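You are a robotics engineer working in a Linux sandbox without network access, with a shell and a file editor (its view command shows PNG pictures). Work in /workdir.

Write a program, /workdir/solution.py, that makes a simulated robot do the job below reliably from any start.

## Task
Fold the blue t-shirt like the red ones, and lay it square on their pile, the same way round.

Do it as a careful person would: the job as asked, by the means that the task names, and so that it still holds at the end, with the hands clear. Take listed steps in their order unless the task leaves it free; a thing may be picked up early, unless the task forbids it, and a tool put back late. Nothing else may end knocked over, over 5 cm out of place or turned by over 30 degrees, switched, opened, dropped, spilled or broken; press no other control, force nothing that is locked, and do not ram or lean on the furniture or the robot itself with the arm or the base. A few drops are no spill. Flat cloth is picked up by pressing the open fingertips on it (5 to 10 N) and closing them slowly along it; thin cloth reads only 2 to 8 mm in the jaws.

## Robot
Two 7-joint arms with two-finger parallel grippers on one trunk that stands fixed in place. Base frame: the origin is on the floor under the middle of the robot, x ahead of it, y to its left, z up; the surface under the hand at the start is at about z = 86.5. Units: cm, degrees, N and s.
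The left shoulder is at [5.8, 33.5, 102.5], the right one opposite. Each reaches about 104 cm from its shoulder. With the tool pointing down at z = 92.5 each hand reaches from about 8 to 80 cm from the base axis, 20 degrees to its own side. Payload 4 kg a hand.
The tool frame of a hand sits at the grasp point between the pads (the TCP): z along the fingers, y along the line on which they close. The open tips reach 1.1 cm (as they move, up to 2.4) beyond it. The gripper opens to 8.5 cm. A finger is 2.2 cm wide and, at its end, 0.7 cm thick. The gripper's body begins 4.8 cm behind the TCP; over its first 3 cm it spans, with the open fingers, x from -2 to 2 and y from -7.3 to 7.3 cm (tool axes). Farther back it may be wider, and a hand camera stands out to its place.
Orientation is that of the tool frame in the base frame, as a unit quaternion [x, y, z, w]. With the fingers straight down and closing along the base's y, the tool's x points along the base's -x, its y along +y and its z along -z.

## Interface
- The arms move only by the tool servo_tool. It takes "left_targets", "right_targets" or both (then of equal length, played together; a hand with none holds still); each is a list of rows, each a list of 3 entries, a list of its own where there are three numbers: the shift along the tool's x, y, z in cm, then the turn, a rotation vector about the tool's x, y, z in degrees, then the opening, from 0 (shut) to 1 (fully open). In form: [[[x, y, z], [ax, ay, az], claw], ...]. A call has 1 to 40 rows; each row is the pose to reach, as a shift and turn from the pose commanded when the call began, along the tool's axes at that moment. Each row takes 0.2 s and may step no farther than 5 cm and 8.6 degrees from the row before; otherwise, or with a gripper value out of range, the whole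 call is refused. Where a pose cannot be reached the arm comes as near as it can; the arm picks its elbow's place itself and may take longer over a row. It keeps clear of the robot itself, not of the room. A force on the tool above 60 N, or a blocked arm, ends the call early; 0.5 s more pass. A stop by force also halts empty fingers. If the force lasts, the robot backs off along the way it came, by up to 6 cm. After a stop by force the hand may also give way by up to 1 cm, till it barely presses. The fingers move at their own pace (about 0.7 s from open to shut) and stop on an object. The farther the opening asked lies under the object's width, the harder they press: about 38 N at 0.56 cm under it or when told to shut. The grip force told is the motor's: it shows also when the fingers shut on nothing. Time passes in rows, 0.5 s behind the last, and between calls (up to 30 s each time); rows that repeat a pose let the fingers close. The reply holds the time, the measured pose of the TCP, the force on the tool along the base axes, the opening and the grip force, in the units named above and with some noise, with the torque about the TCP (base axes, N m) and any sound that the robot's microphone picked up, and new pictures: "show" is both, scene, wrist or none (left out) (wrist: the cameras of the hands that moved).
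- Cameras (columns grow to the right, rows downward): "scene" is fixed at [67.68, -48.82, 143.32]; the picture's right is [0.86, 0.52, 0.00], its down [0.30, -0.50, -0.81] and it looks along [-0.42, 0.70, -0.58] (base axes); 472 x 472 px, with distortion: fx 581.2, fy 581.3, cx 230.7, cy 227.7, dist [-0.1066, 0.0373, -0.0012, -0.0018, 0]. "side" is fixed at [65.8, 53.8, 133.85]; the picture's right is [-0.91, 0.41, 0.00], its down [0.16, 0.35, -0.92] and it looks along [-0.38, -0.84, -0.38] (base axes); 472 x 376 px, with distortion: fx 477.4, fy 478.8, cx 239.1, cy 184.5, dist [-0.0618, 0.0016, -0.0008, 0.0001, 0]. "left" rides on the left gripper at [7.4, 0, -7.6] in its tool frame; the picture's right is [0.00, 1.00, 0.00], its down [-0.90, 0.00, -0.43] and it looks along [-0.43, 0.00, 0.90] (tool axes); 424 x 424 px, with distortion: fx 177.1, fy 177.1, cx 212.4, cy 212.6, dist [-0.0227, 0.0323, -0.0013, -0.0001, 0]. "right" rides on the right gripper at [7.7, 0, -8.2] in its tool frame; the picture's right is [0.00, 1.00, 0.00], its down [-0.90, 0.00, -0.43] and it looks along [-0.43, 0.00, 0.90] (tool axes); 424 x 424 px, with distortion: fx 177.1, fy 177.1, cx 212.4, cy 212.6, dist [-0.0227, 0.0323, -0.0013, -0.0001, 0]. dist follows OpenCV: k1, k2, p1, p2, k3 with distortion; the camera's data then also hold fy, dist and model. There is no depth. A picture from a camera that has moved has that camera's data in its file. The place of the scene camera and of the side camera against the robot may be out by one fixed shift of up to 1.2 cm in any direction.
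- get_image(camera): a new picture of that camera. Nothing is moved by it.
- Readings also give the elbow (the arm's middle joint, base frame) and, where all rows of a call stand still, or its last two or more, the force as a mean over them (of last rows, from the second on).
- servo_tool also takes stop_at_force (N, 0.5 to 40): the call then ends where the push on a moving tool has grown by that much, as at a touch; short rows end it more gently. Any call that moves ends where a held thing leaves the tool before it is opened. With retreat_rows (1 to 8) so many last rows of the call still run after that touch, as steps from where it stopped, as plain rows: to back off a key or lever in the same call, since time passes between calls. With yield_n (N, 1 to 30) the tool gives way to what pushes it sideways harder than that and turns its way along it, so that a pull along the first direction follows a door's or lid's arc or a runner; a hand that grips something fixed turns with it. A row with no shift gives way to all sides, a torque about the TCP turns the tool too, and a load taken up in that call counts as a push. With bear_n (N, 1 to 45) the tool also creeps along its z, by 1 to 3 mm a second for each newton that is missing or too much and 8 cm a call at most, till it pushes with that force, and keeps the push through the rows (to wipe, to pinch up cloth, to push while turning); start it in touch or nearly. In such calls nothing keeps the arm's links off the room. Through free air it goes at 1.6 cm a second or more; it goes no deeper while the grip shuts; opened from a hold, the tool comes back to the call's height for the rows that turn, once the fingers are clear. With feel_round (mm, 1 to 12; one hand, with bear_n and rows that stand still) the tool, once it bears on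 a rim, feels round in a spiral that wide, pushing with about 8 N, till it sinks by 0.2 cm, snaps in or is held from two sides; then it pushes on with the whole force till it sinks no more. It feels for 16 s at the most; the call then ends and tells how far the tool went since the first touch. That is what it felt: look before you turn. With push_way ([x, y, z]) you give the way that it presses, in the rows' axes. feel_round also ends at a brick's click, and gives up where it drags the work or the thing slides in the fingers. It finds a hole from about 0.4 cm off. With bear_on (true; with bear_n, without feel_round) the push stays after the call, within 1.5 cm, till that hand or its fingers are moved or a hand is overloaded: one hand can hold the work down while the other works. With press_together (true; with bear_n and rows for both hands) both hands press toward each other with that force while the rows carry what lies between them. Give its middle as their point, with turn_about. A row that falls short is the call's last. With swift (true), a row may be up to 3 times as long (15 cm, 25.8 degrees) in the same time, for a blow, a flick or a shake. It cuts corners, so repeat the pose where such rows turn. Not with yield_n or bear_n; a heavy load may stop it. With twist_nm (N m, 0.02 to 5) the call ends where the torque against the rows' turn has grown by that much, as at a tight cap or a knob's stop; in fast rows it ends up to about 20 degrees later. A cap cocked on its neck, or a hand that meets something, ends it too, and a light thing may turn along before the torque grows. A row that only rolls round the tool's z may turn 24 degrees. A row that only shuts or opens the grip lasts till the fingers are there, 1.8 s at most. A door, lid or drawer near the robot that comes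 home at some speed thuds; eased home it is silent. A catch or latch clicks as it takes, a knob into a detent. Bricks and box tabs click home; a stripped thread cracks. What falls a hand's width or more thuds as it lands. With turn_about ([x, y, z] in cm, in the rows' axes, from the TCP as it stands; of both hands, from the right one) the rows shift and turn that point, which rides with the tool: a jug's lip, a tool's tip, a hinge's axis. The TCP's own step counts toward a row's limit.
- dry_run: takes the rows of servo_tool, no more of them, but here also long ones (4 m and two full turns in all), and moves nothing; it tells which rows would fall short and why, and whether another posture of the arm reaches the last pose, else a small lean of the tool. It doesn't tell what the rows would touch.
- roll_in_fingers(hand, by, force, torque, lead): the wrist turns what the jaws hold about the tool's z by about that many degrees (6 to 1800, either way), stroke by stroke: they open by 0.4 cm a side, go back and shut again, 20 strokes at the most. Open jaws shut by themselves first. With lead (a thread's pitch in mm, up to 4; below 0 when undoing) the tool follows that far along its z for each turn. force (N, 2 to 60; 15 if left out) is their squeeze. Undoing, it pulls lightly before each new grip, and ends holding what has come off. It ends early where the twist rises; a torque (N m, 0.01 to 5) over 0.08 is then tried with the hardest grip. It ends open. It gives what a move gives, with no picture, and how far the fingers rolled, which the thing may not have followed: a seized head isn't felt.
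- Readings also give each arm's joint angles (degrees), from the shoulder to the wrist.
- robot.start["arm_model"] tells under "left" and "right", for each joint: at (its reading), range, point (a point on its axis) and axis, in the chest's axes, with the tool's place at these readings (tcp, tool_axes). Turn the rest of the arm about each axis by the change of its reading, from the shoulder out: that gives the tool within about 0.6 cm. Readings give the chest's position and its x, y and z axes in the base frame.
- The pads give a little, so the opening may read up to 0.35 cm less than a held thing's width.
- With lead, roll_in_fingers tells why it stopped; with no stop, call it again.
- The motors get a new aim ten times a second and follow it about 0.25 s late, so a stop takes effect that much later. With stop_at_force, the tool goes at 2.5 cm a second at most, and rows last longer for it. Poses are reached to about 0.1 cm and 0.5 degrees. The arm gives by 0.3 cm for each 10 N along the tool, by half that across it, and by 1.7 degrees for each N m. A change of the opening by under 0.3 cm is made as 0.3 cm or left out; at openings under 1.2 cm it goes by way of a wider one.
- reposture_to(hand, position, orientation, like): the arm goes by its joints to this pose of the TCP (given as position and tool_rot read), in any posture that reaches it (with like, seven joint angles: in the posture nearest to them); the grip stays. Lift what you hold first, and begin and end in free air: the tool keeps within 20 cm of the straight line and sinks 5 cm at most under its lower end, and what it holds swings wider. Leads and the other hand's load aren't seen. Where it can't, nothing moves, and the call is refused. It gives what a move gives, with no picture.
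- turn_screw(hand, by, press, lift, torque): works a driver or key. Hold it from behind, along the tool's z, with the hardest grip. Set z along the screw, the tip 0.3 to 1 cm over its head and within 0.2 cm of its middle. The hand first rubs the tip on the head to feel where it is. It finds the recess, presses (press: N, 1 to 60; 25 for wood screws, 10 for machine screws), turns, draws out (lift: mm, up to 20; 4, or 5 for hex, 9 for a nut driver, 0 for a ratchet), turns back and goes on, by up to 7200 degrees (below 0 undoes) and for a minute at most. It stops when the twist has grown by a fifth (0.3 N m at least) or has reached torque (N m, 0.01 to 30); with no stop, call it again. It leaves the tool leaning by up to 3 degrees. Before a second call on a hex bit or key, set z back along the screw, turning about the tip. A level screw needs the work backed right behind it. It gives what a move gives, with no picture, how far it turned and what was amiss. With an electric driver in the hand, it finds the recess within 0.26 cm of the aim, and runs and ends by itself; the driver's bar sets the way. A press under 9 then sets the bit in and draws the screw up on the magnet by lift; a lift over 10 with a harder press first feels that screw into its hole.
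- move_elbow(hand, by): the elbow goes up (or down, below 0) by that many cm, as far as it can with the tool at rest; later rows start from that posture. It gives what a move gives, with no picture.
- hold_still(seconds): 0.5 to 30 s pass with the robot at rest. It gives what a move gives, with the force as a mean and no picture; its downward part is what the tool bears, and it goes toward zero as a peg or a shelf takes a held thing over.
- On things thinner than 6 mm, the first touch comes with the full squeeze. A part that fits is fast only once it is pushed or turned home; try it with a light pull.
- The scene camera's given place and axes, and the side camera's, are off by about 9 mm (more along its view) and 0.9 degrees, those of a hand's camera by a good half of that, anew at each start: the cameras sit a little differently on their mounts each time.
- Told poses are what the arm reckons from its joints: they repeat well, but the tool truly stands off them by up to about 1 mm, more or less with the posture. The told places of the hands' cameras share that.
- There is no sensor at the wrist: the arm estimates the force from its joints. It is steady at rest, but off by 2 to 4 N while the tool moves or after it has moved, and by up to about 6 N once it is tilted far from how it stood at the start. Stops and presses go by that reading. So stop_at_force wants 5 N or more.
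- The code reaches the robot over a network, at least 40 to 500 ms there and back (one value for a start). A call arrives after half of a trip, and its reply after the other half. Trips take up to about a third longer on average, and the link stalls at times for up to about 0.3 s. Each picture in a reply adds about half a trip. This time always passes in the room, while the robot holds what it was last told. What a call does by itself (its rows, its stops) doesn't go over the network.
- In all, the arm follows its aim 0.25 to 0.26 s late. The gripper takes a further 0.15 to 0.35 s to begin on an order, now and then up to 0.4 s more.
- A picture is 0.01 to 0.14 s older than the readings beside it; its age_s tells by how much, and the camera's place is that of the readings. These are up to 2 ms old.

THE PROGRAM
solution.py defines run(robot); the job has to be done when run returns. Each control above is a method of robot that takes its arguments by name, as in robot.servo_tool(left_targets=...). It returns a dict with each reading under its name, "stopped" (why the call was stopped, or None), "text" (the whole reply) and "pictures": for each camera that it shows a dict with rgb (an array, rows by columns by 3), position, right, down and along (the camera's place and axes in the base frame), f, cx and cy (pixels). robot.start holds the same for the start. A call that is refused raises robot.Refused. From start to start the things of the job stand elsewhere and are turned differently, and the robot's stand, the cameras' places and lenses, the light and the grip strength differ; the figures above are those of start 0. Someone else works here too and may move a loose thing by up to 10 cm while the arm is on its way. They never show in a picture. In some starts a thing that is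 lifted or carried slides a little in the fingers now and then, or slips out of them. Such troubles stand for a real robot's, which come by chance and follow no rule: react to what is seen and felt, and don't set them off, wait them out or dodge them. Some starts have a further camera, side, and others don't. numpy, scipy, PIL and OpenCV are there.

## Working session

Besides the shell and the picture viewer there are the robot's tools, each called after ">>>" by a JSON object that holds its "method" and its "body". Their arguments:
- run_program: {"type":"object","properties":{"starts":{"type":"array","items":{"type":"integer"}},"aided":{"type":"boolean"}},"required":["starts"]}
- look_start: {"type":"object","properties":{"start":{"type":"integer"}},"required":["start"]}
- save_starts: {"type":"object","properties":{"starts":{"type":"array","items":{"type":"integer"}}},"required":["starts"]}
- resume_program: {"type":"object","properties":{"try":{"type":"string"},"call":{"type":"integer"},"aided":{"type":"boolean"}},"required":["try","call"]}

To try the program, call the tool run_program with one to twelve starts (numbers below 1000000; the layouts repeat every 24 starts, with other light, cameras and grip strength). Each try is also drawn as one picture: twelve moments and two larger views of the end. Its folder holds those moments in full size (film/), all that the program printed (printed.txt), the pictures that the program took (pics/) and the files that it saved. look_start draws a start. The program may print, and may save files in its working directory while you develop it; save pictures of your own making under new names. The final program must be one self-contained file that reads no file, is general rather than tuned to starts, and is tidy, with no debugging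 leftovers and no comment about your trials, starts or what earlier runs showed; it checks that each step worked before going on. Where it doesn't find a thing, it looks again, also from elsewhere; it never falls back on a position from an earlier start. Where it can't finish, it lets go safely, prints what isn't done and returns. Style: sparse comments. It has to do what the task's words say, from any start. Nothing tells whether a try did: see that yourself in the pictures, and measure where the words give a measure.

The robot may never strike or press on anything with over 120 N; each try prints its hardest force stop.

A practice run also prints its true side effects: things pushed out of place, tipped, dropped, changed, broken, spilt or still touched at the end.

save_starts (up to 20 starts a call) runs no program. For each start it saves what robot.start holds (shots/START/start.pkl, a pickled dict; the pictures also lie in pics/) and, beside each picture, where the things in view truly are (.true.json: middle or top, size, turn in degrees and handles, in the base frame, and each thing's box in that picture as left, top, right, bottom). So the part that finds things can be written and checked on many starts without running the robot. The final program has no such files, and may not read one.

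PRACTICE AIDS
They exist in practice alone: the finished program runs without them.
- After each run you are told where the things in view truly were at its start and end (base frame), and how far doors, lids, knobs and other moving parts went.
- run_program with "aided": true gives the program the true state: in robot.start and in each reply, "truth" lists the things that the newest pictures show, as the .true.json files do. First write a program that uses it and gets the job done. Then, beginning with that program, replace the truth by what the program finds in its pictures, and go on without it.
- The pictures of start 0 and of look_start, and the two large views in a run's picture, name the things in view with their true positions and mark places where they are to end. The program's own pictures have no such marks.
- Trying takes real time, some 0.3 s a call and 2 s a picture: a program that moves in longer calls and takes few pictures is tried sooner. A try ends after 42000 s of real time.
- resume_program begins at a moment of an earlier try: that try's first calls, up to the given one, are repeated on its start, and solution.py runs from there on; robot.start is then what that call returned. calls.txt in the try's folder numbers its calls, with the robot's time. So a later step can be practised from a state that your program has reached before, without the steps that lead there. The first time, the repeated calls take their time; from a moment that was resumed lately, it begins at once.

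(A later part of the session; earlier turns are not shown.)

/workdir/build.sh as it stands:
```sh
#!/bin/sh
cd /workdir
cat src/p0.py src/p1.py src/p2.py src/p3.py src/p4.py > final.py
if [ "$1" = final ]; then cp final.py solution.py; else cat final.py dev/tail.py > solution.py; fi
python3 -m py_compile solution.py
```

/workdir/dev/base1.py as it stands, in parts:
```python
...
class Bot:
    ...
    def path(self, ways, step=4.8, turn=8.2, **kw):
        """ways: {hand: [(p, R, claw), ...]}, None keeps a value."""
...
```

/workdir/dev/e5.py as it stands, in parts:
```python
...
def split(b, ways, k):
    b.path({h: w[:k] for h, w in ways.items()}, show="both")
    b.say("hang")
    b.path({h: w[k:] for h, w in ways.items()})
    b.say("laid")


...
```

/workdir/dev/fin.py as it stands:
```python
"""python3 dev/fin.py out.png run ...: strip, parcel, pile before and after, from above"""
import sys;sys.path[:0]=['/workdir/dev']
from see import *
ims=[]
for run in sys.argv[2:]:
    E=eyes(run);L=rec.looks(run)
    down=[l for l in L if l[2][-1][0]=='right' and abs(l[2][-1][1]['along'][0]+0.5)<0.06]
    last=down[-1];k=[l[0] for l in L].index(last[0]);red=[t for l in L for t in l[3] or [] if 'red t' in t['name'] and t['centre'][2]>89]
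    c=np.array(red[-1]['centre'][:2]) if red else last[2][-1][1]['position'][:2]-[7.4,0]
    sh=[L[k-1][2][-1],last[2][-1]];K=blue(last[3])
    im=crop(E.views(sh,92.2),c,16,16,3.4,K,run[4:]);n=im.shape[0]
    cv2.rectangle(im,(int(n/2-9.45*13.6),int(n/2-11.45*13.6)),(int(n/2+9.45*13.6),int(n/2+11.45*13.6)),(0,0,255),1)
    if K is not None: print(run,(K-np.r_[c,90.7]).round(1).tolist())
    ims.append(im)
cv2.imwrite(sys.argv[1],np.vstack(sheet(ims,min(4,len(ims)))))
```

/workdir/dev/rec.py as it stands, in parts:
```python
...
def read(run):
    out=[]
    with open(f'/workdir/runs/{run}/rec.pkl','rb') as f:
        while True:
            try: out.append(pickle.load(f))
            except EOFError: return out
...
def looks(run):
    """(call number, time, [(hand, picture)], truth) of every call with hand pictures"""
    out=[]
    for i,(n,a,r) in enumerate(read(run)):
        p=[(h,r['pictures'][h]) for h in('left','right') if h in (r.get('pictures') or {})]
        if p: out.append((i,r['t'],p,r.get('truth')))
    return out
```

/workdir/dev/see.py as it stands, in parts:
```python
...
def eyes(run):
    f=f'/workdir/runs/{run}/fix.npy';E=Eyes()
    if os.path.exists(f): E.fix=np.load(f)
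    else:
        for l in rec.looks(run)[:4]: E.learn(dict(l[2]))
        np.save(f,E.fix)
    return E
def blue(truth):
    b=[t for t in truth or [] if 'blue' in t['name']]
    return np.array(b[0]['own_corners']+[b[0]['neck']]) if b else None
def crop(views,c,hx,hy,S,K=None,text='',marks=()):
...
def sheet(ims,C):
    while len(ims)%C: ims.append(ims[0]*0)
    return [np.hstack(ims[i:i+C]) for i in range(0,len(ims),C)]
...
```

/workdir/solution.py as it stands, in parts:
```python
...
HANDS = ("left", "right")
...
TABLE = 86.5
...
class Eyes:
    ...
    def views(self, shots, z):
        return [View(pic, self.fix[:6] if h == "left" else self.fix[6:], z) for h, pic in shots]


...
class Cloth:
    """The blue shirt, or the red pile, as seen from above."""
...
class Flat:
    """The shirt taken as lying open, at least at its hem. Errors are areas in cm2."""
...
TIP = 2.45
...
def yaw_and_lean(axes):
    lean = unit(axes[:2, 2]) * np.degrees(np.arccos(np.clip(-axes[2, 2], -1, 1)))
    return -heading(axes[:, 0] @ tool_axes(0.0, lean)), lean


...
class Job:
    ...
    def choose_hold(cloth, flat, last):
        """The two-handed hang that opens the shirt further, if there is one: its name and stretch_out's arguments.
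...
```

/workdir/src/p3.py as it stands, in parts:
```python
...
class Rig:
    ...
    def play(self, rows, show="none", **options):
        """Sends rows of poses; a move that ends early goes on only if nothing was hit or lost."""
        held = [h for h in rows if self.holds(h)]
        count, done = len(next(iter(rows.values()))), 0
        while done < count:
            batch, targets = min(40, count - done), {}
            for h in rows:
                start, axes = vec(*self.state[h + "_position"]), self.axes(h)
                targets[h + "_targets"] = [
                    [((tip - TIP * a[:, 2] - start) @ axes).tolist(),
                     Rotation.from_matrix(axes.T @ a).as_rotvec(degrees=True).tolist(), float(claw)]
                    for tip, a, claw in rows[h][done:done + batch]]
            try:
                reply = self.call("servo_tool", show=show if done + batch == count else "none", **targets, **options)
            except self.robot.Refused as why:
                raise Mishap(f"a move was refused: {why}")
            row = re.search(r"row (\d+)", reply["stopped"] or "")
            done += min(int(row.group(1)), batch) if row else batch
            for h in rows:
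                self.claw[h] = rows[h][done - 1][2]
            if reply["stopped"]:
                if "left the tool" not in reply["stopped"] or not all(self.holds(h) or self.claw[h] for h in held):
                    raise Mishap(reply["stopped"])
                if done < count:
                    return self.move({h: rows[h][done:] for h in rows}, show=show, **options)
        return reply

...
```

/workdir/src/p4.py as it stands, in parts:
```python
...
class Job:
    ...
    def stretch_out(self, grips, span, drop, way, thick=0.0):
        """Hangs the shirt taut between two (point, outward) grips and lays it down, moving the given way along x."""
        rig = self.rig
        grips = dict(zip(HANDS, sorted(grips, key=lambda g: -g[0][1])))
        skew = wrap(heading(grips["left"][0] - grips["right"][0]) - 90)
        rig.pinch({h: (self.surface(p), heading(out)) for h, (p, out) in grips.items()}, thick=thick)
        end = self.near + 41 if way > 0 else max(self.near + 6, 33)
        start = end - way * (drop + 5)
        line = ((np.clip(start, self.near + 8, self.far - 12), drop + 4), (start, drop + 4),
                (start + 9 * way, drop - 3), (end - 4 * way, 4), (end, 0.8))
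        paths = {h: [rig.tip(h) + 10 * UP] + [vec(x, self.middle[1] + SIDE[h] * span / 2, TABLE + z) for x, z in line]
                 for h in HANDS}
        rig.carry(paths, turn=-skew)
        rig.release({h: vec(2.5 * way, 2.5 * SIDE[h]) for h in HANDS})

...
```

```bash
cd /workdir && cat dev/rec.py && cat > tmp/e1.py <<'E'
import sys;sys.path[:0]=['/workdir','/workdir/dev']
from solution import *
import rec,see
ims=[]
for run in '010_start10 010_start22 010_start24 010_start47 011_start10 011_start22 011_start24 011_start27 013_start25 013_start26 013_start30 013_start72'.split():
    E=see.eyes(run)
    for i,t,p,truth in rec.looks(run):
        if 50<t<66 and len(p)==2:
            V=E.views(p,87.0);c=Cloth(V);K=see.blue(truth)
            h=Job.choose_hold(c,Flat(c),'corner')
            ims.append(see.crop(V,c.centre,17,28,1.5,K,run,[g[0] for g in h[1]] if h else []));break
cv2.imwrite('tmp/a.png',np.vstack(see.sheet(ims,4)))
E
python3 tmp/e1.py
```

```text
import pickle,sys,numpy as np
sys.path[:0]=['/workdir','/workdir/dev']
def read(run):
    out=[]
    with open(f'/workdir/runs/{run}/rec.pkl','rb') as f:
        while True:
            try: out.append(pickle.load(f))
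            except EOFError: return out
class End(BaseException): pass
class Replay:
    """gives back the recorded replies, whatever is asked"""
    class Refused(Exception): pass
    def __init__(s,run,upto=10**9): s.rec=read(run)[:upto+1]; s.start=s.rec[0][2]; s.i=0
    def __getattr__(s,name):
        def call(**a):
            s.i+=1
            if s.i>=len(s.rec) or s.rec[s.i][0]!=name: raise End(f'{s.i} {name}')
            return s.rec[s.i][2]
        return call
def looks(run):
    """(call number, time, [(hand, picture)], truth) of every call with hand pictures"""
    out=[]
    for i,(n,a,r) in enumerate(read(run)):
        p=[(h,r['pictures'][h]) for h in('left','right') if h in (r.get('pictures') or {})]
        if p: out.append((i,r['t'],p,r.get('truth')))
    return out
```

View /workdir/tmp/a.png

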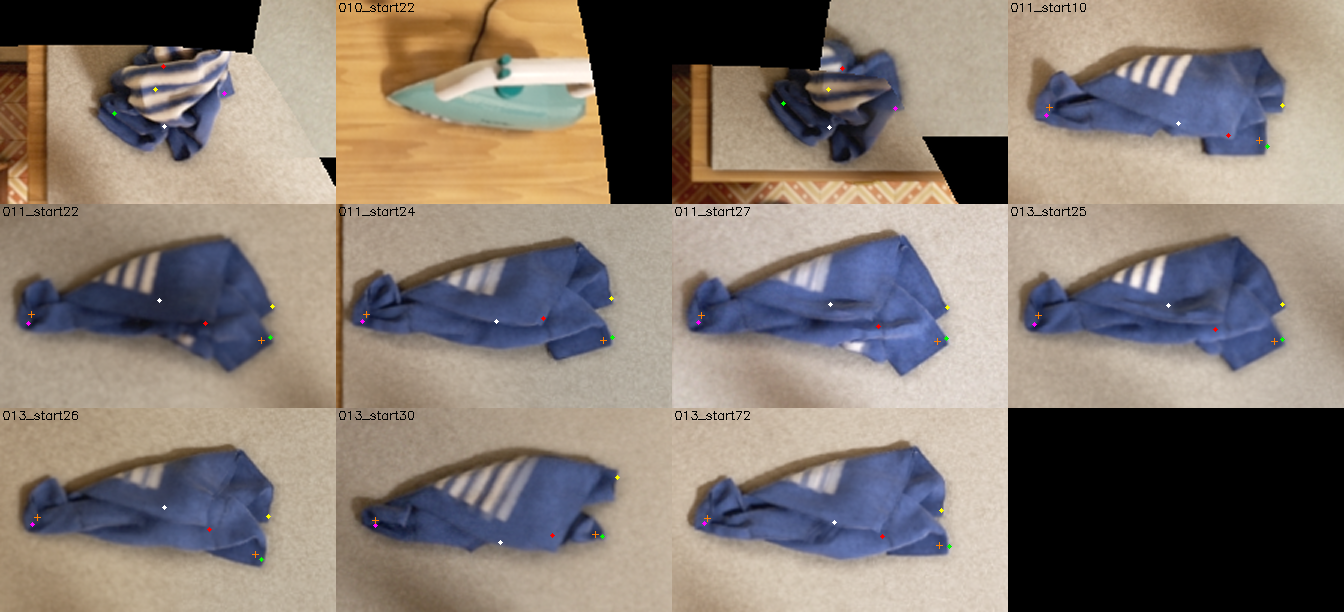

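```bash
cd /workdir && sed -i 's/start = end - way \* (drop + 5)/start = max(end - way * (drop + 5), 24)/' src/p4.py && ./build.sh && python3 dev/fk2.py 6
```

```text
== 6 (25, 23, 40.2)
home[R R] wide cal pile look drag[R] look ends look SS look HH[q6=114] look SH look hems[q3=63 R] look sleeves[R] look hem look pile[q3=71] stack[gap12 R R] pile[gap14] nudge[R] pile  t 264.6
```

>>> {"method": "run_program", "body": {"starts": [72,30,26,25], "aided": true}}

```text
start 72: the program ran to its end; ended at 187 s after 51 calls; force stops 0; side effects: none; picture: runs/014_start72/film.png
truly, at the start (base frame, cm): small blue t-shirt middle [54.0, -6.5, 90.0], its own corners (two of the hem, then the upper outer ends) [[58.6, -6.8, 86.8], [54.7, -5.4, 86.6], [50.9, 1.5, 86.6], [54.0, -16.9, 86.6]], the middle of its top edge [48.5, -6.9, 87.1], 21% lying open; top left linen drawer middle [51.8, -12.5, 69.2], slid to 0.0 (shut 0.0, open 32.8)
truly, at the end (base frame, cm): small blue t-shirt middle [48.9, -10.6, 88.0], its own corners (two of the hem, then the upper outer ends) [[38.4, -9.7, 89.3], [41.6, -12.1, 90.5], [52.1, -12.6, 89.5], [52.5, -10.9, 87.9]], the middle of its top edge [38.7, -8.6, 86.7], 23% lying open
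truly, parts that move: top left linen drawer slides from 0 (shut) to 328 (open) mm: 0 at the start, 0 to 0 on the way, 0 at the end
{'hem_close': 90.0, 'hem_line': 0.7, 'drop': 24.0}
  31.1 s  mat 34.9 to 80.9, left 23.0; pile [ 60.2 -58.7] size [21.4 18.1] top 89.8 at 3.0
  35.6 s  area 256, hem error 427, top error 692, face down, collar at -0 degrees
  35.6 s  hanging it from a corner
  55.8 s  area 540, hem error 259, top error 612, face down, collar at 36 degrees
  55.8 s  laying it out by its ends
  75.7 s  area 1058, hem error 39, top error 347, face down, collar at 177 degrees
  75.7 s  laying it out by its hem
 102.5 s  area 1415, hem error 15, top error 29, face down, collar at -180 degrees
 102.5 s  from [ -0.1 -20.8] to [43.6 19.9]
 132.2 s  from [ -1.1 -20.3] to [42.1 17.9]
 163.2 s  from [-1.1 -8.8] to [42.1  8.9]
 181.8 s  from [22.1 -8.6] to [41.6  9.2]
 181.8 s  the folds did not come out
Not done: the blue t-shirt is not folded on the pile; time ran out.

start 30: the program ran to its end; ended at 178 s after 45 calls; force stops 0; side effects: none; picture: runs/014_start30/film.png
truly, at the start (base frame, cm): small blue t-shirt middle [42.4, -5.9, 90.0], its own corners (two of the hem, then the upper outer ends) [[46.8, -7.2, 86.8], [43.3, -5.0, 86.6], [41.0, 2.5, 86.6], [40.2, -16.1, 86.6]], the middle of its top edge [36.9, -5.1, 87.1], 21% lying open; top left linen drawer middle [41.8, -12.5, 69.2], slid to 0.0 (shut 0.0, open 32.8)
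truly, at the end (base frame, cm): small blue t-shirt middle [45.3, 0.0, 88.3], its own corners (two of the hem, then the upper outer ends) [[44.0, -14.1, 86.7], [50.7, -1.6, 86.6], [48.0, -1.1, 91.9], [37.0, -10.0, 86.6]], the middle of its top edge [51.6, -4.4, 88.1], 29% lying open; top left linen drawer middle [41.8, -12.5, 69.2], slid to 0.0 (shut 0.0, open 32.8)
truly, parts that move: top left linen drawer slides from 0 (shut) to 328 (open) mm: 0 at the start, 0 to 0 on the way, 0 at the end
{'hem_close': 45.0, 'hem_line': 0.7, 'drop': 31.0}
  29.7 s  mat 25.2 to 70.9, left 22.8; pile [ 40.1 -58.2] size [21.5 18.1] top 90.2 at 0.0
  33.9 s  area 263, hem error 442, top error 686, face down, collar at -1 degrees
  33.9 s  hanging it from a corner
  58.6 s  area 604, hem error 194, top error 593, face down, collar at -147 degrees
  58.6 s  laying it out by its ends
  79.5 s  area 851, hem error 124, top error 418, face down, collar at 117 degrees
  79.5 s  hanging it from a corner
 103.0 s  area 670, hem error 213, top error 529, face down, collar at 138 degrees
 103.0 s  laying it out by its ends
 126.6 s  area 642, hem error 230, top error 524, face down, collar at 135 degrees
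 126.6 s  hanging it from a corner
 151.3 s  area 354, hem error 319, top error 686, face down, collar at -18 degrees
 151.3 s  hanging it from a corner
Not done: the blue t-shirt is not folded on the pile; the blue t-shirt would not lie open.

start 26: the program ran to its end; ended at 219 s after 60 calls; force stops 0; side effects: none; picture: runs/014_start26/film.png
truly, at the start (base frame, cm): small blue t-shirt middle [59.3, 6.6, 90.0], its own corners (two of the hem, then the upper outer ends) [[63.9, 7.3, 86.8], [59.8, 7.8, 86.6], [54.4, 13.6, 86.6], [61.8, -3.6, 86.6]], the middle of its top edge [54.1, 4.9, 87.1], 21% lying open
truly, at the end (base frame, cm): small blue t-shirt middle [50.6, -53.1, 92.9], its own corners (two of the hem, then the upper outer ends) [[57.6, -50.0, 91.7], [56.0, -55.4, 90.9], [50.8, -58.0, 92.6], [51.4, -54.8, 93.4]], the middle of its top edge [60.2, -53.4, 90.8], 20% lying open; folded red t-shirt middle [54.2, -53.8, 89.6], turned -87.0 degrees; folded red t-shirt middle [55.2, -53.3, 87.5], turned -90.0 degrees
truly, parts that move: top left linen drawer slides from 0 (shut) to 328 (open) mm: 0 at the start, 0 to 0 on the way, 0 at the end; upper left linen drawer slides from 0 (shut) to 328 (open) mm: 0 at the start, 0 to 0 on the way, 0 at the end; top right linen drawer slides from 0 (shut) to 328 (open) mm: 0 at the start, 0 to 0 on the way, 0 at the end
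{'hem_close': 45.0, 'hem_line': 1.4, 'drop': 24.0}
  31.9 s  mat 39.9 to 85.7, left 27.7; pile [ 54.4 -53.8] size [21.  18.1] top 90.2 at 0.0
  36.6 s  area 250, hem error 455, top error 687, face down, collar at 56 degrees
  36.6 s  hanging it from a corner
  58.6 s  area 466, hem error 287, top error 658, face down, collar at 158 degrees
  58.6 s  laying it out by its ends
  76.7 s  area 1040, hem error 22, top error 347, face down, collar at 180 degrees
  76.7 s  laying it out by its hem
 102.4 s  area 1408, hem error 19, top error 30, face down, collar at 180 degrees
 102.4 s  from [  0.2 -23.4] to [43.2 19.9]
 130.3 s  from [ -1.3 -21.9] to [42.  17.1]
 161.3 s  from [-1.  -9.1] to [41.7  8.9]
 179.3 s  from [21.  -9.6] to [41.   8.4]
 179.3 s  parcel [17.9 17.1] at 3, overhang 1.0
 214.4 s  on the pile: size [17.  17.6] for [21.3 18.1], off by [-2.5  1. ], turned 0, overhang 2.0, fill 0.97, top 95.2
Not done: the blue t-shirt is not folded on the pile; it does not lie square on the pile.

start 25: the program ran to its end; ended at 189 s after 51 calls; force stops 0; side effects: none; picture: runs/014_start25/film.png
truly, at the start (base frame, cm): small blue t-shirt middle [47.8, 44.2, 90.0], its own corners (two of the hem, then the upper outer ends) [[52.4, 44.3, 86.8], [48.4, 45.3, 86.6], [43.9, 51.8, 86.6], [48.8, 33.7, 86.6]], the middle of its top edge [42.3, 43.2, 87.1], 21% lying open; folded red t-shirt middle [39.5, -9.0, 89.6], turned -89.0 degrees; folded red t-shirt middle [40.5, -8.5, 87.5], turned -91.0 degrees
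truly, at the end (base frame, cm): small blue t-shirt middle [38.3, 28.3, 88.0], its own corners (two of the hem, then the upper outer ends) [[29.7, 28.3, 90.6], [32.7, 25.6, 91.0], [39.1, 22.7, 88.9], [42.0, 28.4, 88.5]], the middle of its top edge [27.6, 28.6, 86.7], 24% lying open; folded red t-shirt middle [39.5, -9.0, 89.6], turned -89.0 degrees; folded red t-shirt middle [40.5, -8.5, 87.5], turned -91.0 degrees
truly, parts that move: iron heat dial turns from 0 (shut) to 270 (open) degrees: 0 at the start, 0 to 0 on the way, 0 at the end
{'hem_close': 90.0, 'hem_line': 0.7, 'drop': 31.0}
  34.3 s  mat 25.0 to 70.9, left 72.7; pile [39.4 -9. ] size [21.5 18. ] top 90.1 at 0.0
  38.9 s  area 291, hem error 414, top error 690, face down, collar at 45 degrees
  38.9 s  hanging it from a corner
  63.7 s  area 546, hem error 279, top error 559, face down, collar at 136 degrees
  63.7 s  laying it out by its ends
  85.8 s  area 1102, hem error 23, top error 317, face down, collar at 179 degrees
  85.8 s  laying it out by its hem
 112.5 s  area 1384, hem error 20, top error 38, face down, collar at -178 degrees
 112.5 s  from [ -0.4 -19.4] to [43.5 19.7]
 138.2 s  from [ -0.8 -19.5] to [42.5 16.5]
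 165.5 s  from [-0.6 -9.5] to [42.2  8.9]
 183.8 s  from [23.  -9.2] to [42.   9.2]
 183.8 s  the folds did not come out
Not done: the blue t-shirt is not folded on the pile; time ran out.
```

```bash
cd /workdir && C=7 S=1.1 python3 dev/see.py tmp/a.png 014_start72:50:185 014_start26:50:180 014_start25:50:185 014_start30:50 && python3 dev/fin.py tmp/b.png 014_start26
```

```text
014_start26 [[3.4, 3.8, 1.0], [1.8, -1.6, 0.2], [-3.4, -4.2, 1.9], [-2.8, -1.0, 2.7], [6.0, 0.4, 0.1]]
```

View /workdir/tmp/a.png

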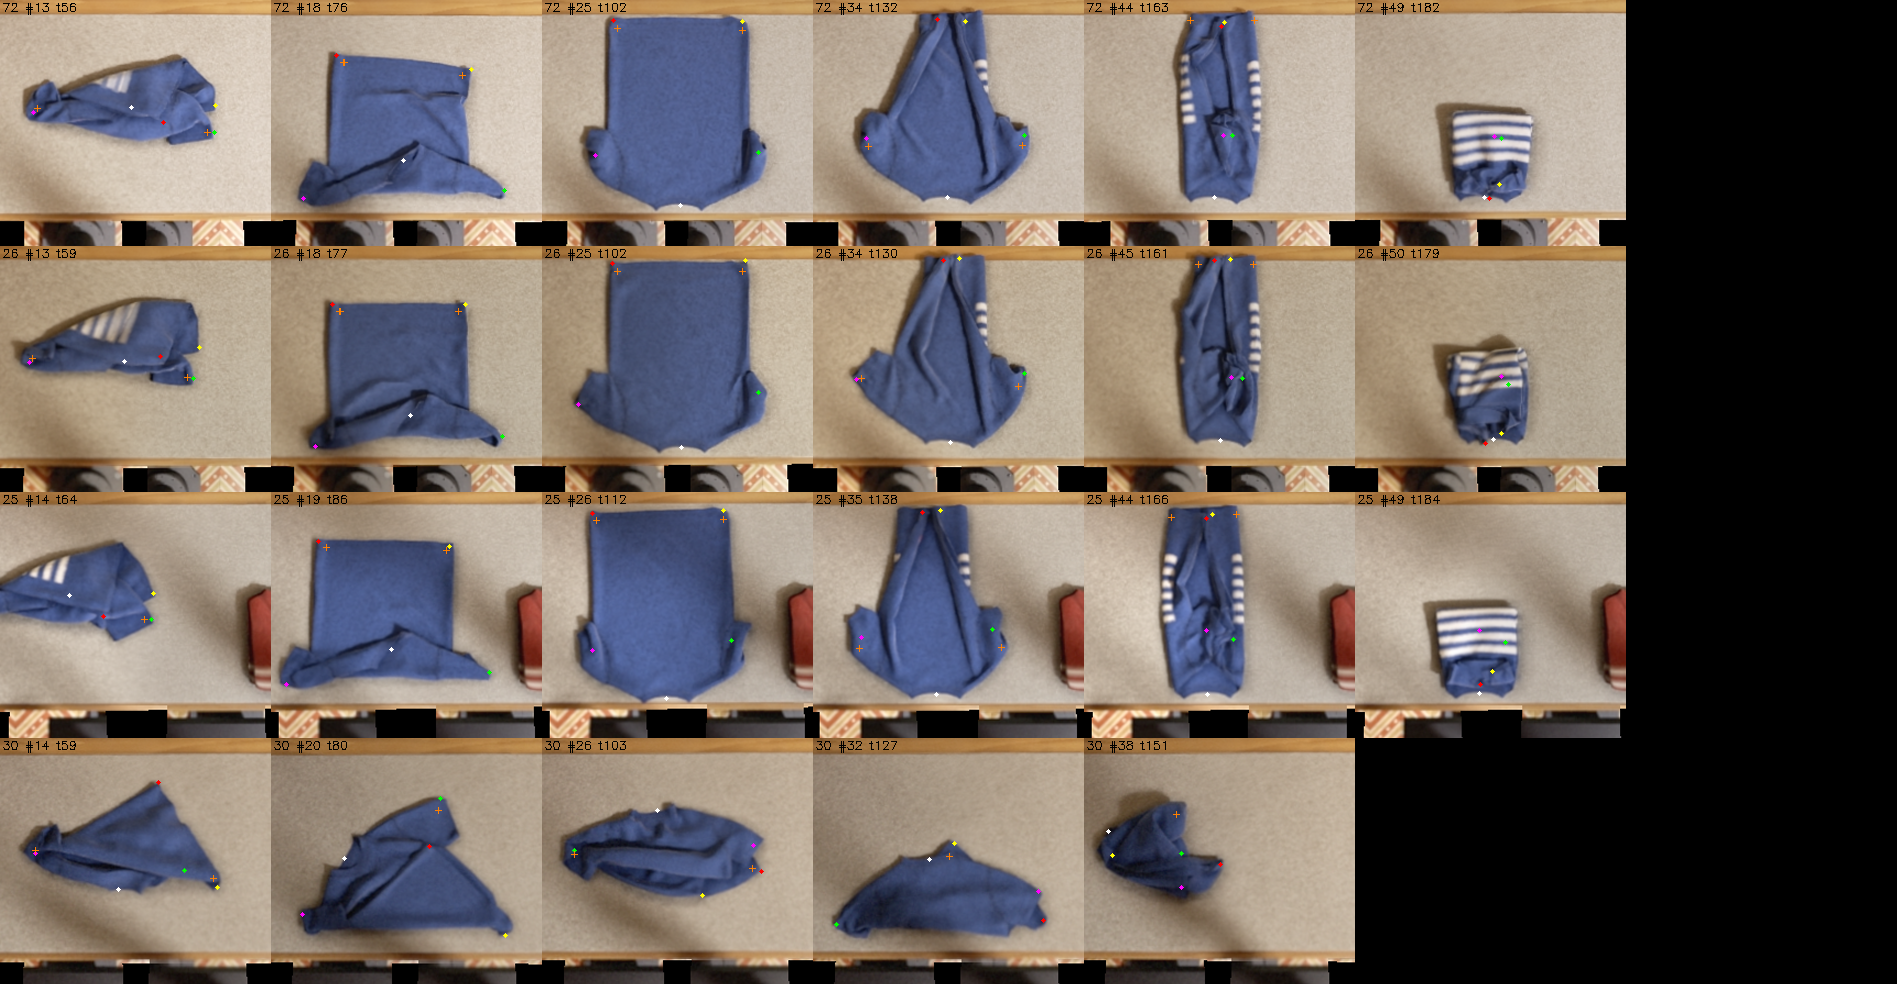

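View /workdir/tmp/b.png

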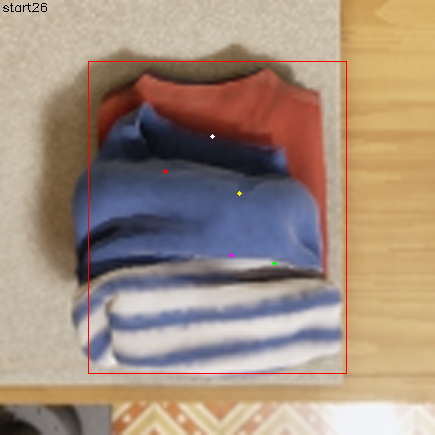

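```bash
cd /workdir && sed -n '/def fold_over/,/def let_go/p;/# ---- folding/,/def square_up/p' tmp/src_011/p4.py; sed -n '50,61p' runs/014_start26/log.txt | sed 's/ q\[[^]]*\]//g; s/real [0-9]*//; s/servo_tool//' | cut -c1-170; ls runs/014_start26/film
```

```text
    def fold_over(self, starts, ends, layers, lift):
        """Turns a flap over on a low path whose long ramp down keeps it from rolling up."""
        rig, paths, leans = self.rig, {}, {}
        for h in starts:
            a, b = starts[h], ends[h]
            peak, first = max(0.27 * norm(b - a), lift + 1.5), yaw_and_lean(rig.axes(h))[1]
            profile = ((0.06, 0.4 * peak), (0.18, 0.8 * peak), (0.33, peak), (0.5, peak),
                       (0.75, 0.4 * lift + 0.6 * peak), (0.92, 0.85 * lift + 0.15 * peak), (1, lift))
            paths[h] = [at(a + u * (b - a), TABLE + layers + z) for u, z in profile]
            leans[h] = [(1 - u) * first + u * 30 * unit(a - b) for u, _ in profile]
        rig.carry(paths, leans=leans, step=3.0)
        rig.release({h: 2.5 * unit(ends[h] - starts[h]) for h in starts}, claw=0.35)

    def let_go(self):
    # ---- folding

    def fold_in(self, pose, point, line, layers=0.0, lift=1.5):
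        """Folds the cloth at a point of the pattern over the lengthwise line at that distance from the middle."""
        a = pose.world(point)
        b = pose.world(vec(point[0], 2 * np.sign(point[1]) * line - point[1]))
        h = self.pinch_one(self.surface(a, layers), heading(pose.left), [at(b, TABLE + 2)])
        self.fold_over({h: a}, {h: b}, layers, lift)

    def fold_sides(self, pose, cloth):
        half = self.pile.size[1] / 2 + 0.3
        for attempt in range(7):
            local = pose.local(cloth.edge)
            low = (local[:, 0] < 8) & (np.abs(local[:, 1]) > half + 3.0)
            wide = np.abs(local[:, 1]) > half + (1.2 if attempt < 5 else 1.8)
            self.note(f"reaches out to {local[:, 1].min():.1f} and {local[:, 1].max():.1f} cm")
            if not wide.any():
                return cloth
            try:
                for side in (-1, 1):
                    mine = side * local[:, 1] > 0
                    if low.any():
                        if (low & mine).any():
                            corner = pose.local(cloth.farthest(side * pose.left - pose.up, low & mine))
                            self.fold_in(pose, corner + vec(1.5, -1.3 * side), half + 0.1)
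                    elif (wide & mine).any():
                        tip = pose.local(cloth.farthest(side * pose.left + 0.15 * pose.up, wide & mine))
                        reach = abs(tip[1]) - half
                        point = tip + pose.local(pose.origin + 1.7 * cloth.inward(pose.world(tip)))
                        self.fold_in(pose, point, half + 0.4 if reach > 5 else half - 1.0, 0.0, 2.0)
            except Mishap as why:
                self.note(str(why))
                self.let_go()
            cloth = self.look(1.0)
            if Box(cloth).size.max() < 37:
                break
        raise Mishap("the sides would not fold in")

    def fold_hem(self, pose, cloth):
        local = pose.local(cloth.points)
        hem, top = np.quantile(local[np.abs(local[:, 1]) < 7, 0], 0.01) - 0.4, local[:, 0].max()
        edges = np.quantile(local[local[:, 0] < hem + 6, 1], [0.02, 0.98])
        reach = max((edges[1] - edges[0]) / 2 - 1.8, 7.3)
        grip, fold = hem + 1.6, top - self.pile.length
        starts = {h: pose.world(vec(grip, edges.mean() - SIDE[h] * reach)) for h in HANDS}
        ends = {h: pose.world(vec(2 * fold - grip - 1.4, -SIDE[h] * reach)) for h in HANDS}
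        self.rig.pinch({h: (self.surface(starts[h], 0.15), heading(pose.left)) for h in HANDS})
        self.fold_over(starts, ends, 0.15, 3.0)

    # ---- stacking

    def stack(self, parcel):
        """Hangs the parcel from its fold and lays it over backward, collar first, which turns its front up."""
        rig, pile = self.rig, self.pile
        length, reach = parcel.size[0], max(parcel.size[1] / 2 - 2.0, 7.0)
        starts = {h: parcel.place(length / 2 - 1.2, SIDE[h] * reach) for h in HANDS}
        near = -length / 2 + 1.2
        line = ((near + length - 1, length + 2.5), (near + length - 4, length - 1.5), (near + length / 2, length / 2),
                (near + 3, 4.0), (near, 2.0))
        lays = {h: [at(pile.place(x, SIDE[h] * reach), self.pile_top + z) for x, z in line] for h in HANDS}
        leans = {h: rig.lean_for(h, lays[h][-1], -90.0) for h in HANDS}
        rig.pinch({h: (self.surface(starts[h], 0.4), heading(parcel.up)) for h in HANDS}, leans=leans, claw=0.55)
        first = {h: yaw_and_lean(rig.axes(h))[1] for h in HANDS}
        top = lays["left"][0][2]
        lifts = {h: [at(starts[h] - 2 * parcel.up, TABLE + 7), at(starts[h] - 9 * parcel.up, TABLE + 17),
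                     at(starts[h] - 13 * parcel.up, top)] for h in HANDS}
        between = {h: [lifts[h][-1] + u * (lays[h][0] - lifts[h][-1]) for u in (0.35, 0.7, 1, 1, 1, 1)] for h in HANDS}
        rig.carry({h: lifts[h] + between[h] for h in HANDS}, wrap(heading(pile.up) - heading(parcel.up)),
                  {h: [first[h]] * 9 for h in HANDS}, step=3.5)
        rig.carry({h: lays[h][1:] for h in HANDS},
                  leans={h: [first[h] + t * pile.up for t in (0, 10, 20, 25)] for h in HANDS}, step=2.5)
        rig.release({h: -2.0 * pile.up for h in HANDS})

    def inspect(self):
        shots = self.look_down_on(self.pile.centre)
        cloth = Cloth(self.eyes.views(shots, self.pile_top + 1.5), within=self.on_table())
        if not cloth.found:
            raise Mishap("the blue t-shirt is not on the pile")
        top = self.height_of(shots, cloth)
        box = Box(cloth)
        self.note(f"on the pile: size {box.size.round(1)} for {self.pile.size.round(1)}, off by "
                  f"{(box.centre - self.pile.centre).round(1)}, turned {heading(box.up) - heading(self.pile.up):.0f}, "
                  f"overhang {box.overhang:.1f}, fill {box.fill:.2f}, top {top:.1f}")

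    def do(self):
        self.survey()
        self.note(f"mat {self.near:.1f} to {self.far:.1f}, left {self.left_edge:.1f}; pile {self.pile.centre.round(1)} "
                  f"size {self.pile.size.round(1)} top {self.pile_top:.1f} at {heading(self.pile.up):.1f}")
        while self.rig.state["t"] < TIME_LIMIT:
            try:
                pose, cloth = self.spread()
                cloth = self.fold_sides(pose, cloth)
                self.fold_hem(pose, cloth)
                self.find_pile()
                parcel = Box(self.look(2.0))
                self.note(f"parcel {parcel.size.round(1)} at {heading(parcel.up):.0f}, overhang {parcel.overhang:.1f}")
                self.stack(parcel)
                self.inspect()
                return
            except Mishap as why:
                self.note(str(why))
                self.let_go()
        raise GiveUp("time ran out")


def run(robot):
    job = Job(robot)
    try:
        job.do()
    except (GiveUp, Mishap, robot.Refused) as why:
        job.let_go()
        print(f"Not done: the blue t-shirt is not folded on the pile; {why}.")
49  t 177.2   | l [46.7, 2.43, 102.57] F[1.2, -0.2, 0.7] o2.95 | r [46.58, -14.22, 103.03] F[-1.1, 1.3, 0.9] o2.95 
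50  t 179.3   | l [46.18, 8.58, 125.75] F[1.2, -1.1, -2.0] o8.51 | r [46.28, -19.31, 125.78] F[-0.6, 0.4, 0.5] o8.51 
51  t 182.7   | l [38.98, 20.01, 119.03] F[0.3, -1.2, -1.3] o8.51 | r [44.21, -53.7, 113.14] F[1.3, 0.4, 1.7] o8.51 
52  t 185.1   | l [39.04, 20.05, 118.95] F[0.5, -1.6, -0.8] o8.51 | r [54.52, -53.85, 112.98] F[-0.9, 0.8, 0.9] o8.51 
53  t 191.0   | l [60.63, 3.1, 92.15] F[1.2, -0.1, 1.0] o4.72 | r [61.65, -12.23, 91.88] F[0.0, 1.8, 0.7] o4.72 
54  t 194.0   | l [60.7, 3.0, 89.72] F[1.1, -0.4, 4.6] o0.92 | r [61.57, -12.4, 89.76] F[-1.3, 1.8, 7.4] o0.79 
55  t 200.5   | l [63.62, -44.63, 111.09] F[1.4, 0.5, -0.2] o0.85 | r [63.79, -60.78, 112.59] F[0.4, 0.7, -0.6] o0.79 
56  t 204.0   | l [46.72, -45.44, 94.11] F[2.6, 0.7, 3.0] o0.85 | r [46.47, -60.82, 94.37] F[0.8, 0.3, 3.1] o0.76 
57  t 207.3   | l [44.75, -45.44, 105.56] F[1.3, 0.8, -1.0] o3.83 | r [44.55, -60.8, 106.25] F[-0.4, 1.4, 0.9] o3.89 
58  t 212.1   | l [39.09, 20.0, 118.6] F[0.7, -1.0, -0.6] o3.83 | r [44.01, -53.83, 112.95] F[0.1, -0.4, 1.6] o8.51 
59  t 214.4   | l [39.0, 19.98, 118.99] F[1.3, -2.0, -0.9] o3.83 | r [54.37, -53.69, 112.98] F[-0.2, 1.6, -0.2] o8.51 
60  t 218.9   | l [39.0, 19.99, 118.98] F[1.3, -2.0, -0.7] o3.83 | r [54.47, -53.67, 112.85] F[1.2, 0.1, 0.2] o3.8 
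00_0s.png
01_16s.png
02_41s.png
03_59s.png
04_71s.png
05_96s.png
06_109s.png
07_130s.png
08_147s.png
09_166s.png
10_201s.png
11_219s.png
```

View /workdir/runs/014_start26/film.png

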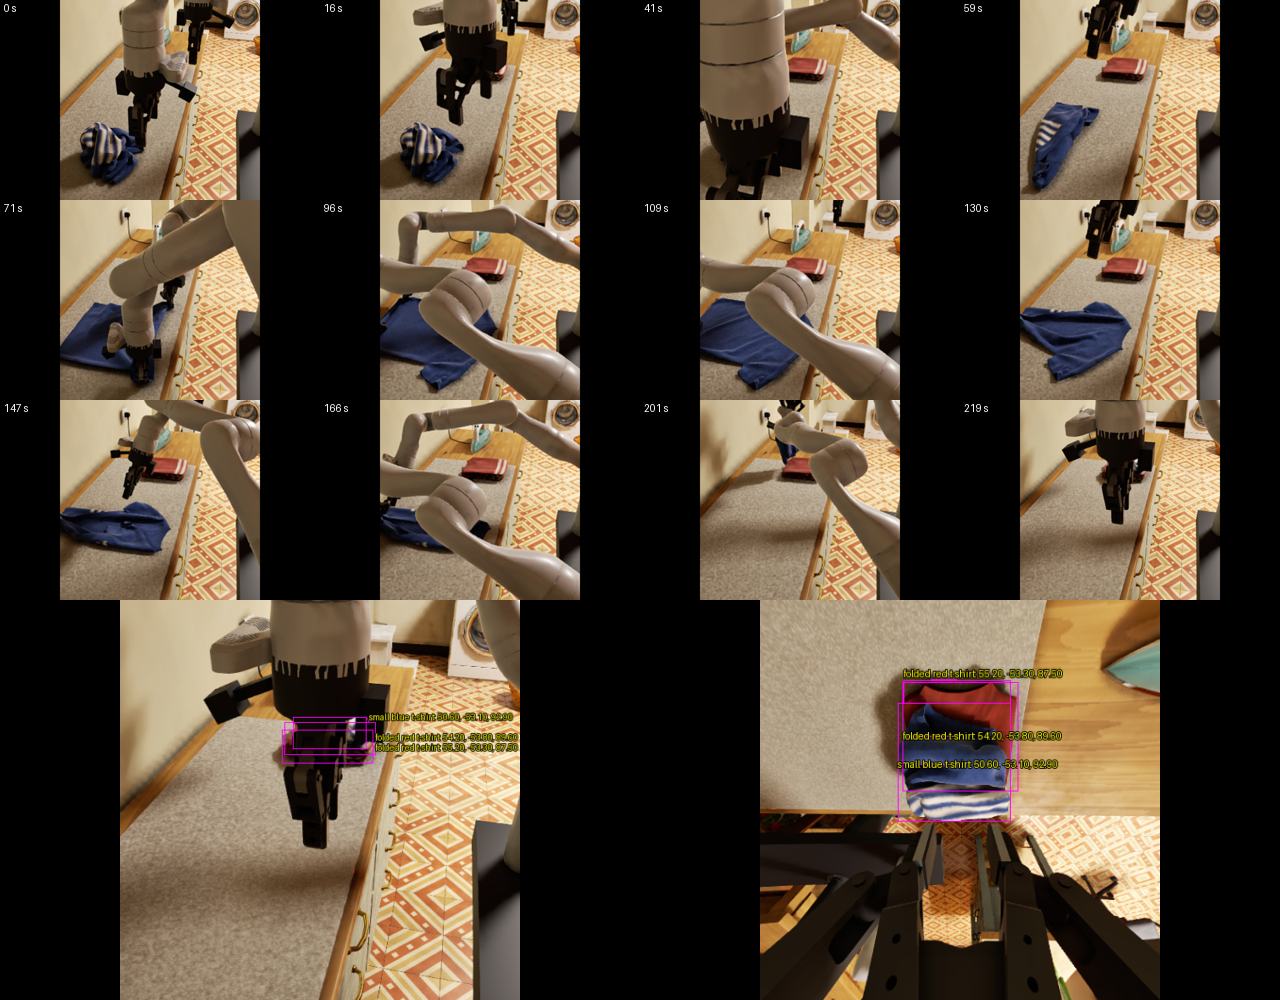

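```bash
cd /workdir && cat > dev/tips.py <<'E'
"""python3 dev/tips.py run first last : fingertips, leans and truth per call"""
import sys;sys.path[:0]=['/workdir','/workdir/dev']
from solution import *
import rec,see
R=rec.read(sys.argv[1])
for i in range(int(sys.argv[2]),min(int(sys.argv[3])+1,len(R))):
    n,a,r=R[i];s=f'{i} t{r["t"]:.0f} '
    for h in HANDS:
        if h+'_targets' in a:
            A=Rotation.from_quat(r[h+'_tool_rot']).as_matrix();y,l=yaw_and_lean(A)
            s+=f'| {h[0]} {(r[h+"_position"]+TIP*A[:,2]-[0,0,TABLE]).round(1).tolist()} yaw{y:.0f} lean{l.round().tolist()} o{r[h+"_opening"]} '
    K=see.blue(r.get('truth'))
    if K is not None and r.get('pictures'): s+='\n     K '+str((K-[0,0,TABLE]).round(1).tolist())
    print(s)
E
python3 dev/tips.py 011_start27 41 49; python3 dev/tips.py 014_start72 44 49;python3 dev/tips.py 014_start25 44 49
```

```text
41 t160 | l [37.0, 13.9, 37.1] yaw0 lean[15.0, 0.0] o8.51 | r [36.9, -14.1, 37.0] yaw-0 lean[15.0, -0.0] o8.51 
     K [[71.9, 3.1, 1.2], [72.4, -2.5, 2.3], [44.5, -5.9, 3.5], [42.4, 2.7, 2.0], [32.6, -2.1, 0.3]]
42 t164 | l [72.9, 7.7, 2.8] yaw-1 lean[8.0, -0.0] o3.8 | r [73.1, -6.7, 2.7] yaw2 lean[10.0, 0.0] o3.83 
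43 t167 | l [72.8, 7.8, 0.4] yaw-1 lean[8.0, -0.0] o0.4 | r [73.3, -6.6, 0.5] yaw1 lean[10.0, 1.0] o0.32 
44 t172 | l [38.0, 6.1, 3.0] yaw-1 lean[30.0, 2.0] o0.4 | r [38.4, -8.6, 3.1] yaw2 lean[30.0, 1.0] o0.32 
45 t175 | l [35.4, 6.1, 15.0] yaw-1 lean[30.0, 2.0] o3.01 | r [35.9, -8.8, 15.1] yaw2 lean[30.0, 1.0] o3.01 
46 t179 | l [32.0, 28.0, 30.0] yaw-0 lean[-0.0, -0.0] o3.01 | r [36.2, -53.8, 23.9] yaw0 lean[18.0, 0.0] o8.51 
     K [[34.2, 1.0, 1.4], [34.6, -4.9, 2.5], [38.2, -6.3, 0.9], [38.6, 2.2, 1.1], [30.0, -2.3, 0.3]]
47 t183 
48 t185 | l [31.9, 28.0, 30.0] yaw-0 lean[0.0, -0.0] o3.01 | r [44.3, -53.7, 24.0] yaw-0 lean[-5.0, 0.0] o8.51 
     K [[34.2, 1.0, 1.4], [34.6, -4.9, 2.5], [38.2, -6.3, 0.9], [38.6, 2.2, 1.1], [30.0, -2.3, 0.3]]
49 t189 | l [37.0, 14.0, 37.0] yaw0 lean[15.0, 0.0] o8.51 | r [36.8, -14.0, 37.0] yaw0 lean[15.0, -0.0] o8.51 
     K [[34.2, 1.0, 1.4], [34.6, -4.9, 2.5], [38.2, -6.3, 0.9], [38.6, 2.2, 1.1], [30.0, -2.3, 0.3]]
44 t163 | l [41.9, 4.1, 37.0] yaw0 lean[15.0, -0.0] o8.53 | r [42.0, -23.9, 36.9] yaw0 lean[15.0, -0.0] o8.53 
     K [[77.6, -10.2, 2.1], [78.6, -11.0, 1.9], [52.8, -12.8, 3.2], [52.8, -10.8, 1.4], [38.7, -8.6, 0.2]]
45 t168 | l [78.9, -3.4, 3.3] yaw-2 lean[25.0, -1.0] o3.82 | r [78.8, -18.1, 3.0] yaw2 lean[15.0, 1.0] o3.82 
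46 t172 | l [79.1, -3.3, 0.6] yaw-2 lean[25.0, -1.0] o0.22 | r [79.0, -17.8, 0.6] yaw2 lean[15.0, 1.0] o0.32 
47 t176 | l [43.4, -3.1, 2.6] yaw-1 lean[22.0, -0.0] o0.22 | r [43.4, -17.8, 2.4] yaw2 lean[20.0, 0.0] o0.32 
48 t180 | l [42.3, -3.1, 14.3] yaw-2 lean[22.0, -0.0] o2.99 | r [42.5, -17.7, 14.1] yaw2 lean[20.0, 0.0] o2.99 
49 t182 | l [41.8, 4.0, 37.0] yaw0 lean[15.0, -0.0] o8.53 | r [41.9, -24.0, 37.1] yaw0 lean[15.0, 0.0] o8.53 
     K [[38.4, -9.7, 2.8], [41.6, -12.1, 4.0], [52.1, -12.6, 3.0], [52.5, -10.9, 1.4], [38.7, -8.6, 0.2]]
44 t166 | l [32.1, 43.7, 36.9] yaw0 lean[15.0, -0.0] o8.51 | r [32.1, 7.8, 37.2] yaw-0 lean[17.0, 0.0] o8.51 
     K [[67.6, 28.8, 1.5], [68.5, 27.4, 1.9], [40.0, 22.5, 2.8], [42.1, 28.8, 1.9], [27.6, 28.5, 0.2]]
45 t170 | l [67.6, 36.4, 2.9] yaw3 lean[10.0, 0.0] o3.8 | r [68.2, 22.1, 3.2] yaw12 lean[29.0, 6.0] o3.8 
46 t174 | l [67.8, 36.7, 0.5] yaw3 lean[10.0, 1.0] o0.21 | r [68.4, 22.0, 0.9] yaw12 lean[29.0, 6.0] o0.23 
47 t178 | l [32.7, 35.5, 2.6] yaw3 lean[-3.0, -8.0] o0.21 | r [33.3, 21.2, 2.5] yaw11 lean[22.0, 1.0] o0.23 
48 t182 | l [32.8, 35.9, 14.6] yaw3 lean[-3.0, -7.0] o2.99 | r [32.1, 21.2, 14.0] yaw11 lean[22.0, 1.0] o3.04 
49 t184 | l [31.9, 43.9, 37.0] yaw0 lean[15.0, -0.0] o8.49 | r [32.0, 8.0, 37.1] yaw0 lean[17.0, -0.0] o8.51 
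     K [[29.7, 28.3, 4.1], [32.7, 25.6, 4.5], [39.1, 22.7, 2.4], [42.0, 28.4, 2.0], [27.6, 28.6, 0.2]]
```

```bash
cd /workdir && cat dev/fin.py; python3 dev/fin.py tmp/b.png 011_start27 014_start26; cat tmp/o8.py | head -30; python3 - <<'E'
import cv2,numpy as np,sys
sys.path[:0]=['/workdir','/workdir/dev']
import rec
ims=[]
for run in ('011_start27','014_start26'):
    L=rec.looks(run)
    for l in L[-2:]: ims.append(cv2.resize(l[2][0][1]['rgb'][:300,60:360,::-1],None,fx=1.5,fy=1.5,interpolation=cv2.INTER_CUBIC))
cv2.imwrite('tmp/c.png',np.hstack(ims))
E
```

```text
"""python3 dev/fin.py out.png run ...: strip, parcel, pile before and after, from above"""
import sys;sys.path[:0]=['/workdir/dev']
from see import *
ims=[]
for run in sys.argv[2:]:
    E=eyes(run);L=rec.looks(run)
    down=[l for l in L if l[2][-1][0]=='right' and abs(l[2][-1][1]['along'][0]+0.5)<0.06]
    last=down[-1];k=[l[0] for l in L].index(last[0]);red=[t for l in L for t in l[3] or [] if 'red t' in t['name'] and t['centre'][2]>89]
    c=np.array(red[-1]['centre'][:2]) if red else last[2][-1][1]['position'][:2]-[7.4,0]
    sh=[L[k-1][2][-1],last[2][-1]];K=blue(last[3])
    im=crop(E.views(sh,92.2),c,16,16,3.4,K,run[4:]);n=im.shape[0]
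    cv2.rectangle(im,(int(n/2-9.45*13.6),int(n/2-11.45*13.6)),(int(n/2+9.45*13.6),int(n/2+11.45*13.6)),(0,0,255),1)
    if K is not None: print(run,(K-np.r_[c,90.7]).round(1).tolist())
    ims.append(im)
cv2.imwrite(sys.argv[1],np.vstack(sheet(ims,min(4,len(ims)))))
011_start27 [[4.9, 9.6, 0.5], [2.9, -8.5, 0.5], [0.1, -3.2, 0.6], [-0.7, 3.1, 1.0], [9.6, -0.7, 0.1]]
014_start26 [[3.4, 3.8, 1.0], [1.8, -1.6, 0.2], [-3.4, -4.2, 1.9], [-2.8, -1.0, 2.7], [6.0, 0.4, 0.1]]
import sys,json,glob;sys.path[:0]=['/workdir/dev']
from see import *
def load(f):
    d=json.load(open(f[:-4]+'.json')); d={k:(np.array(v) if isinstance(v,list) else v) for k,v in d.items()}; d['rgb']=cv2.imread(f)[...,::-1]; return d
E=Eyes();ims=[]
for n in (0,13,18,2,23,3,6,7,8,9):
    fs=sorted(glob.glob(f'runs/008_start{n}/pics/*right.png'))[-2:]
    for f in fs:
        sh=[('right',load(f)),('left',load(f.replace('right','left')))]
        v=E.views(sh,87.2);c=Cloth(v)
        ims.append(crop(v,(c.points.max(0)+c.points.min(0))/2,26,28,1.5,None,f[9:-10]))
cv2.imwrite('tmp/a.png',np.vstack(sheet(ims,6)))
```

View /workdir/tmp/c.png

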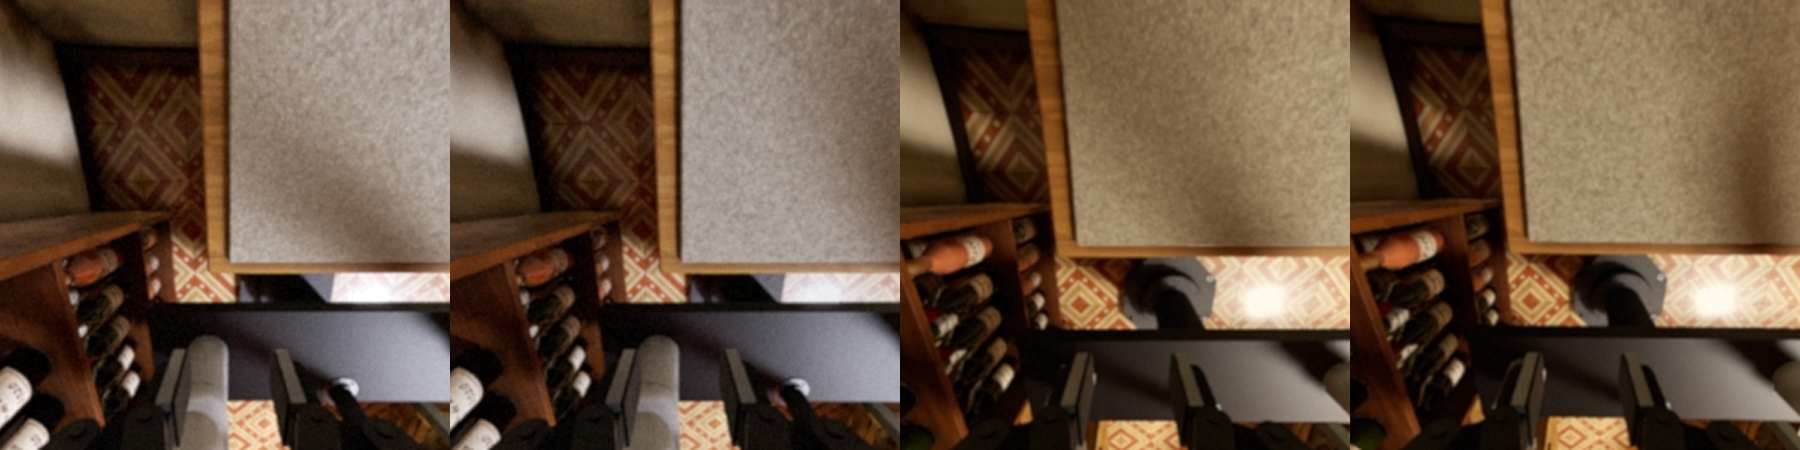

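```bash
cd /workdir && python3 - <<'E'
import cv2,numpy as np,sys
sys.path[:0]=['/workdir','/workdir/dev']
import rec
ims=[]
for run in ('011_start27','014_start26'):
    L=rec.looks(run)
    for l in L[-2:]: ims.append(cv2.resize(l[2][-1][1]['rgb'][:300,60:360,::-1],None,fx=1.5,fy=1.5,interpolation=cv2.INTER_CUBIC))
row=[]
for run in ('011_start27','014_start72','014_start25','014_start26'):
    L=[l for l in rec.looks(run) if 179<l[1]<190 and len(l[2])==2 and abs(l[2][1][1]['position'][1])<30][-1]
    row.append(cv2.resize(L[2][1][1]['rgb'][100:250,100:250,::-1],None,fx=3,fy=3,interpolation=cv2.INTER_CUBIC))
cv2.imwrite('tmp/c.png',np.vstack([np.hstack(ims),np.hstack(row)]))
E
```

```text
(no output)
```

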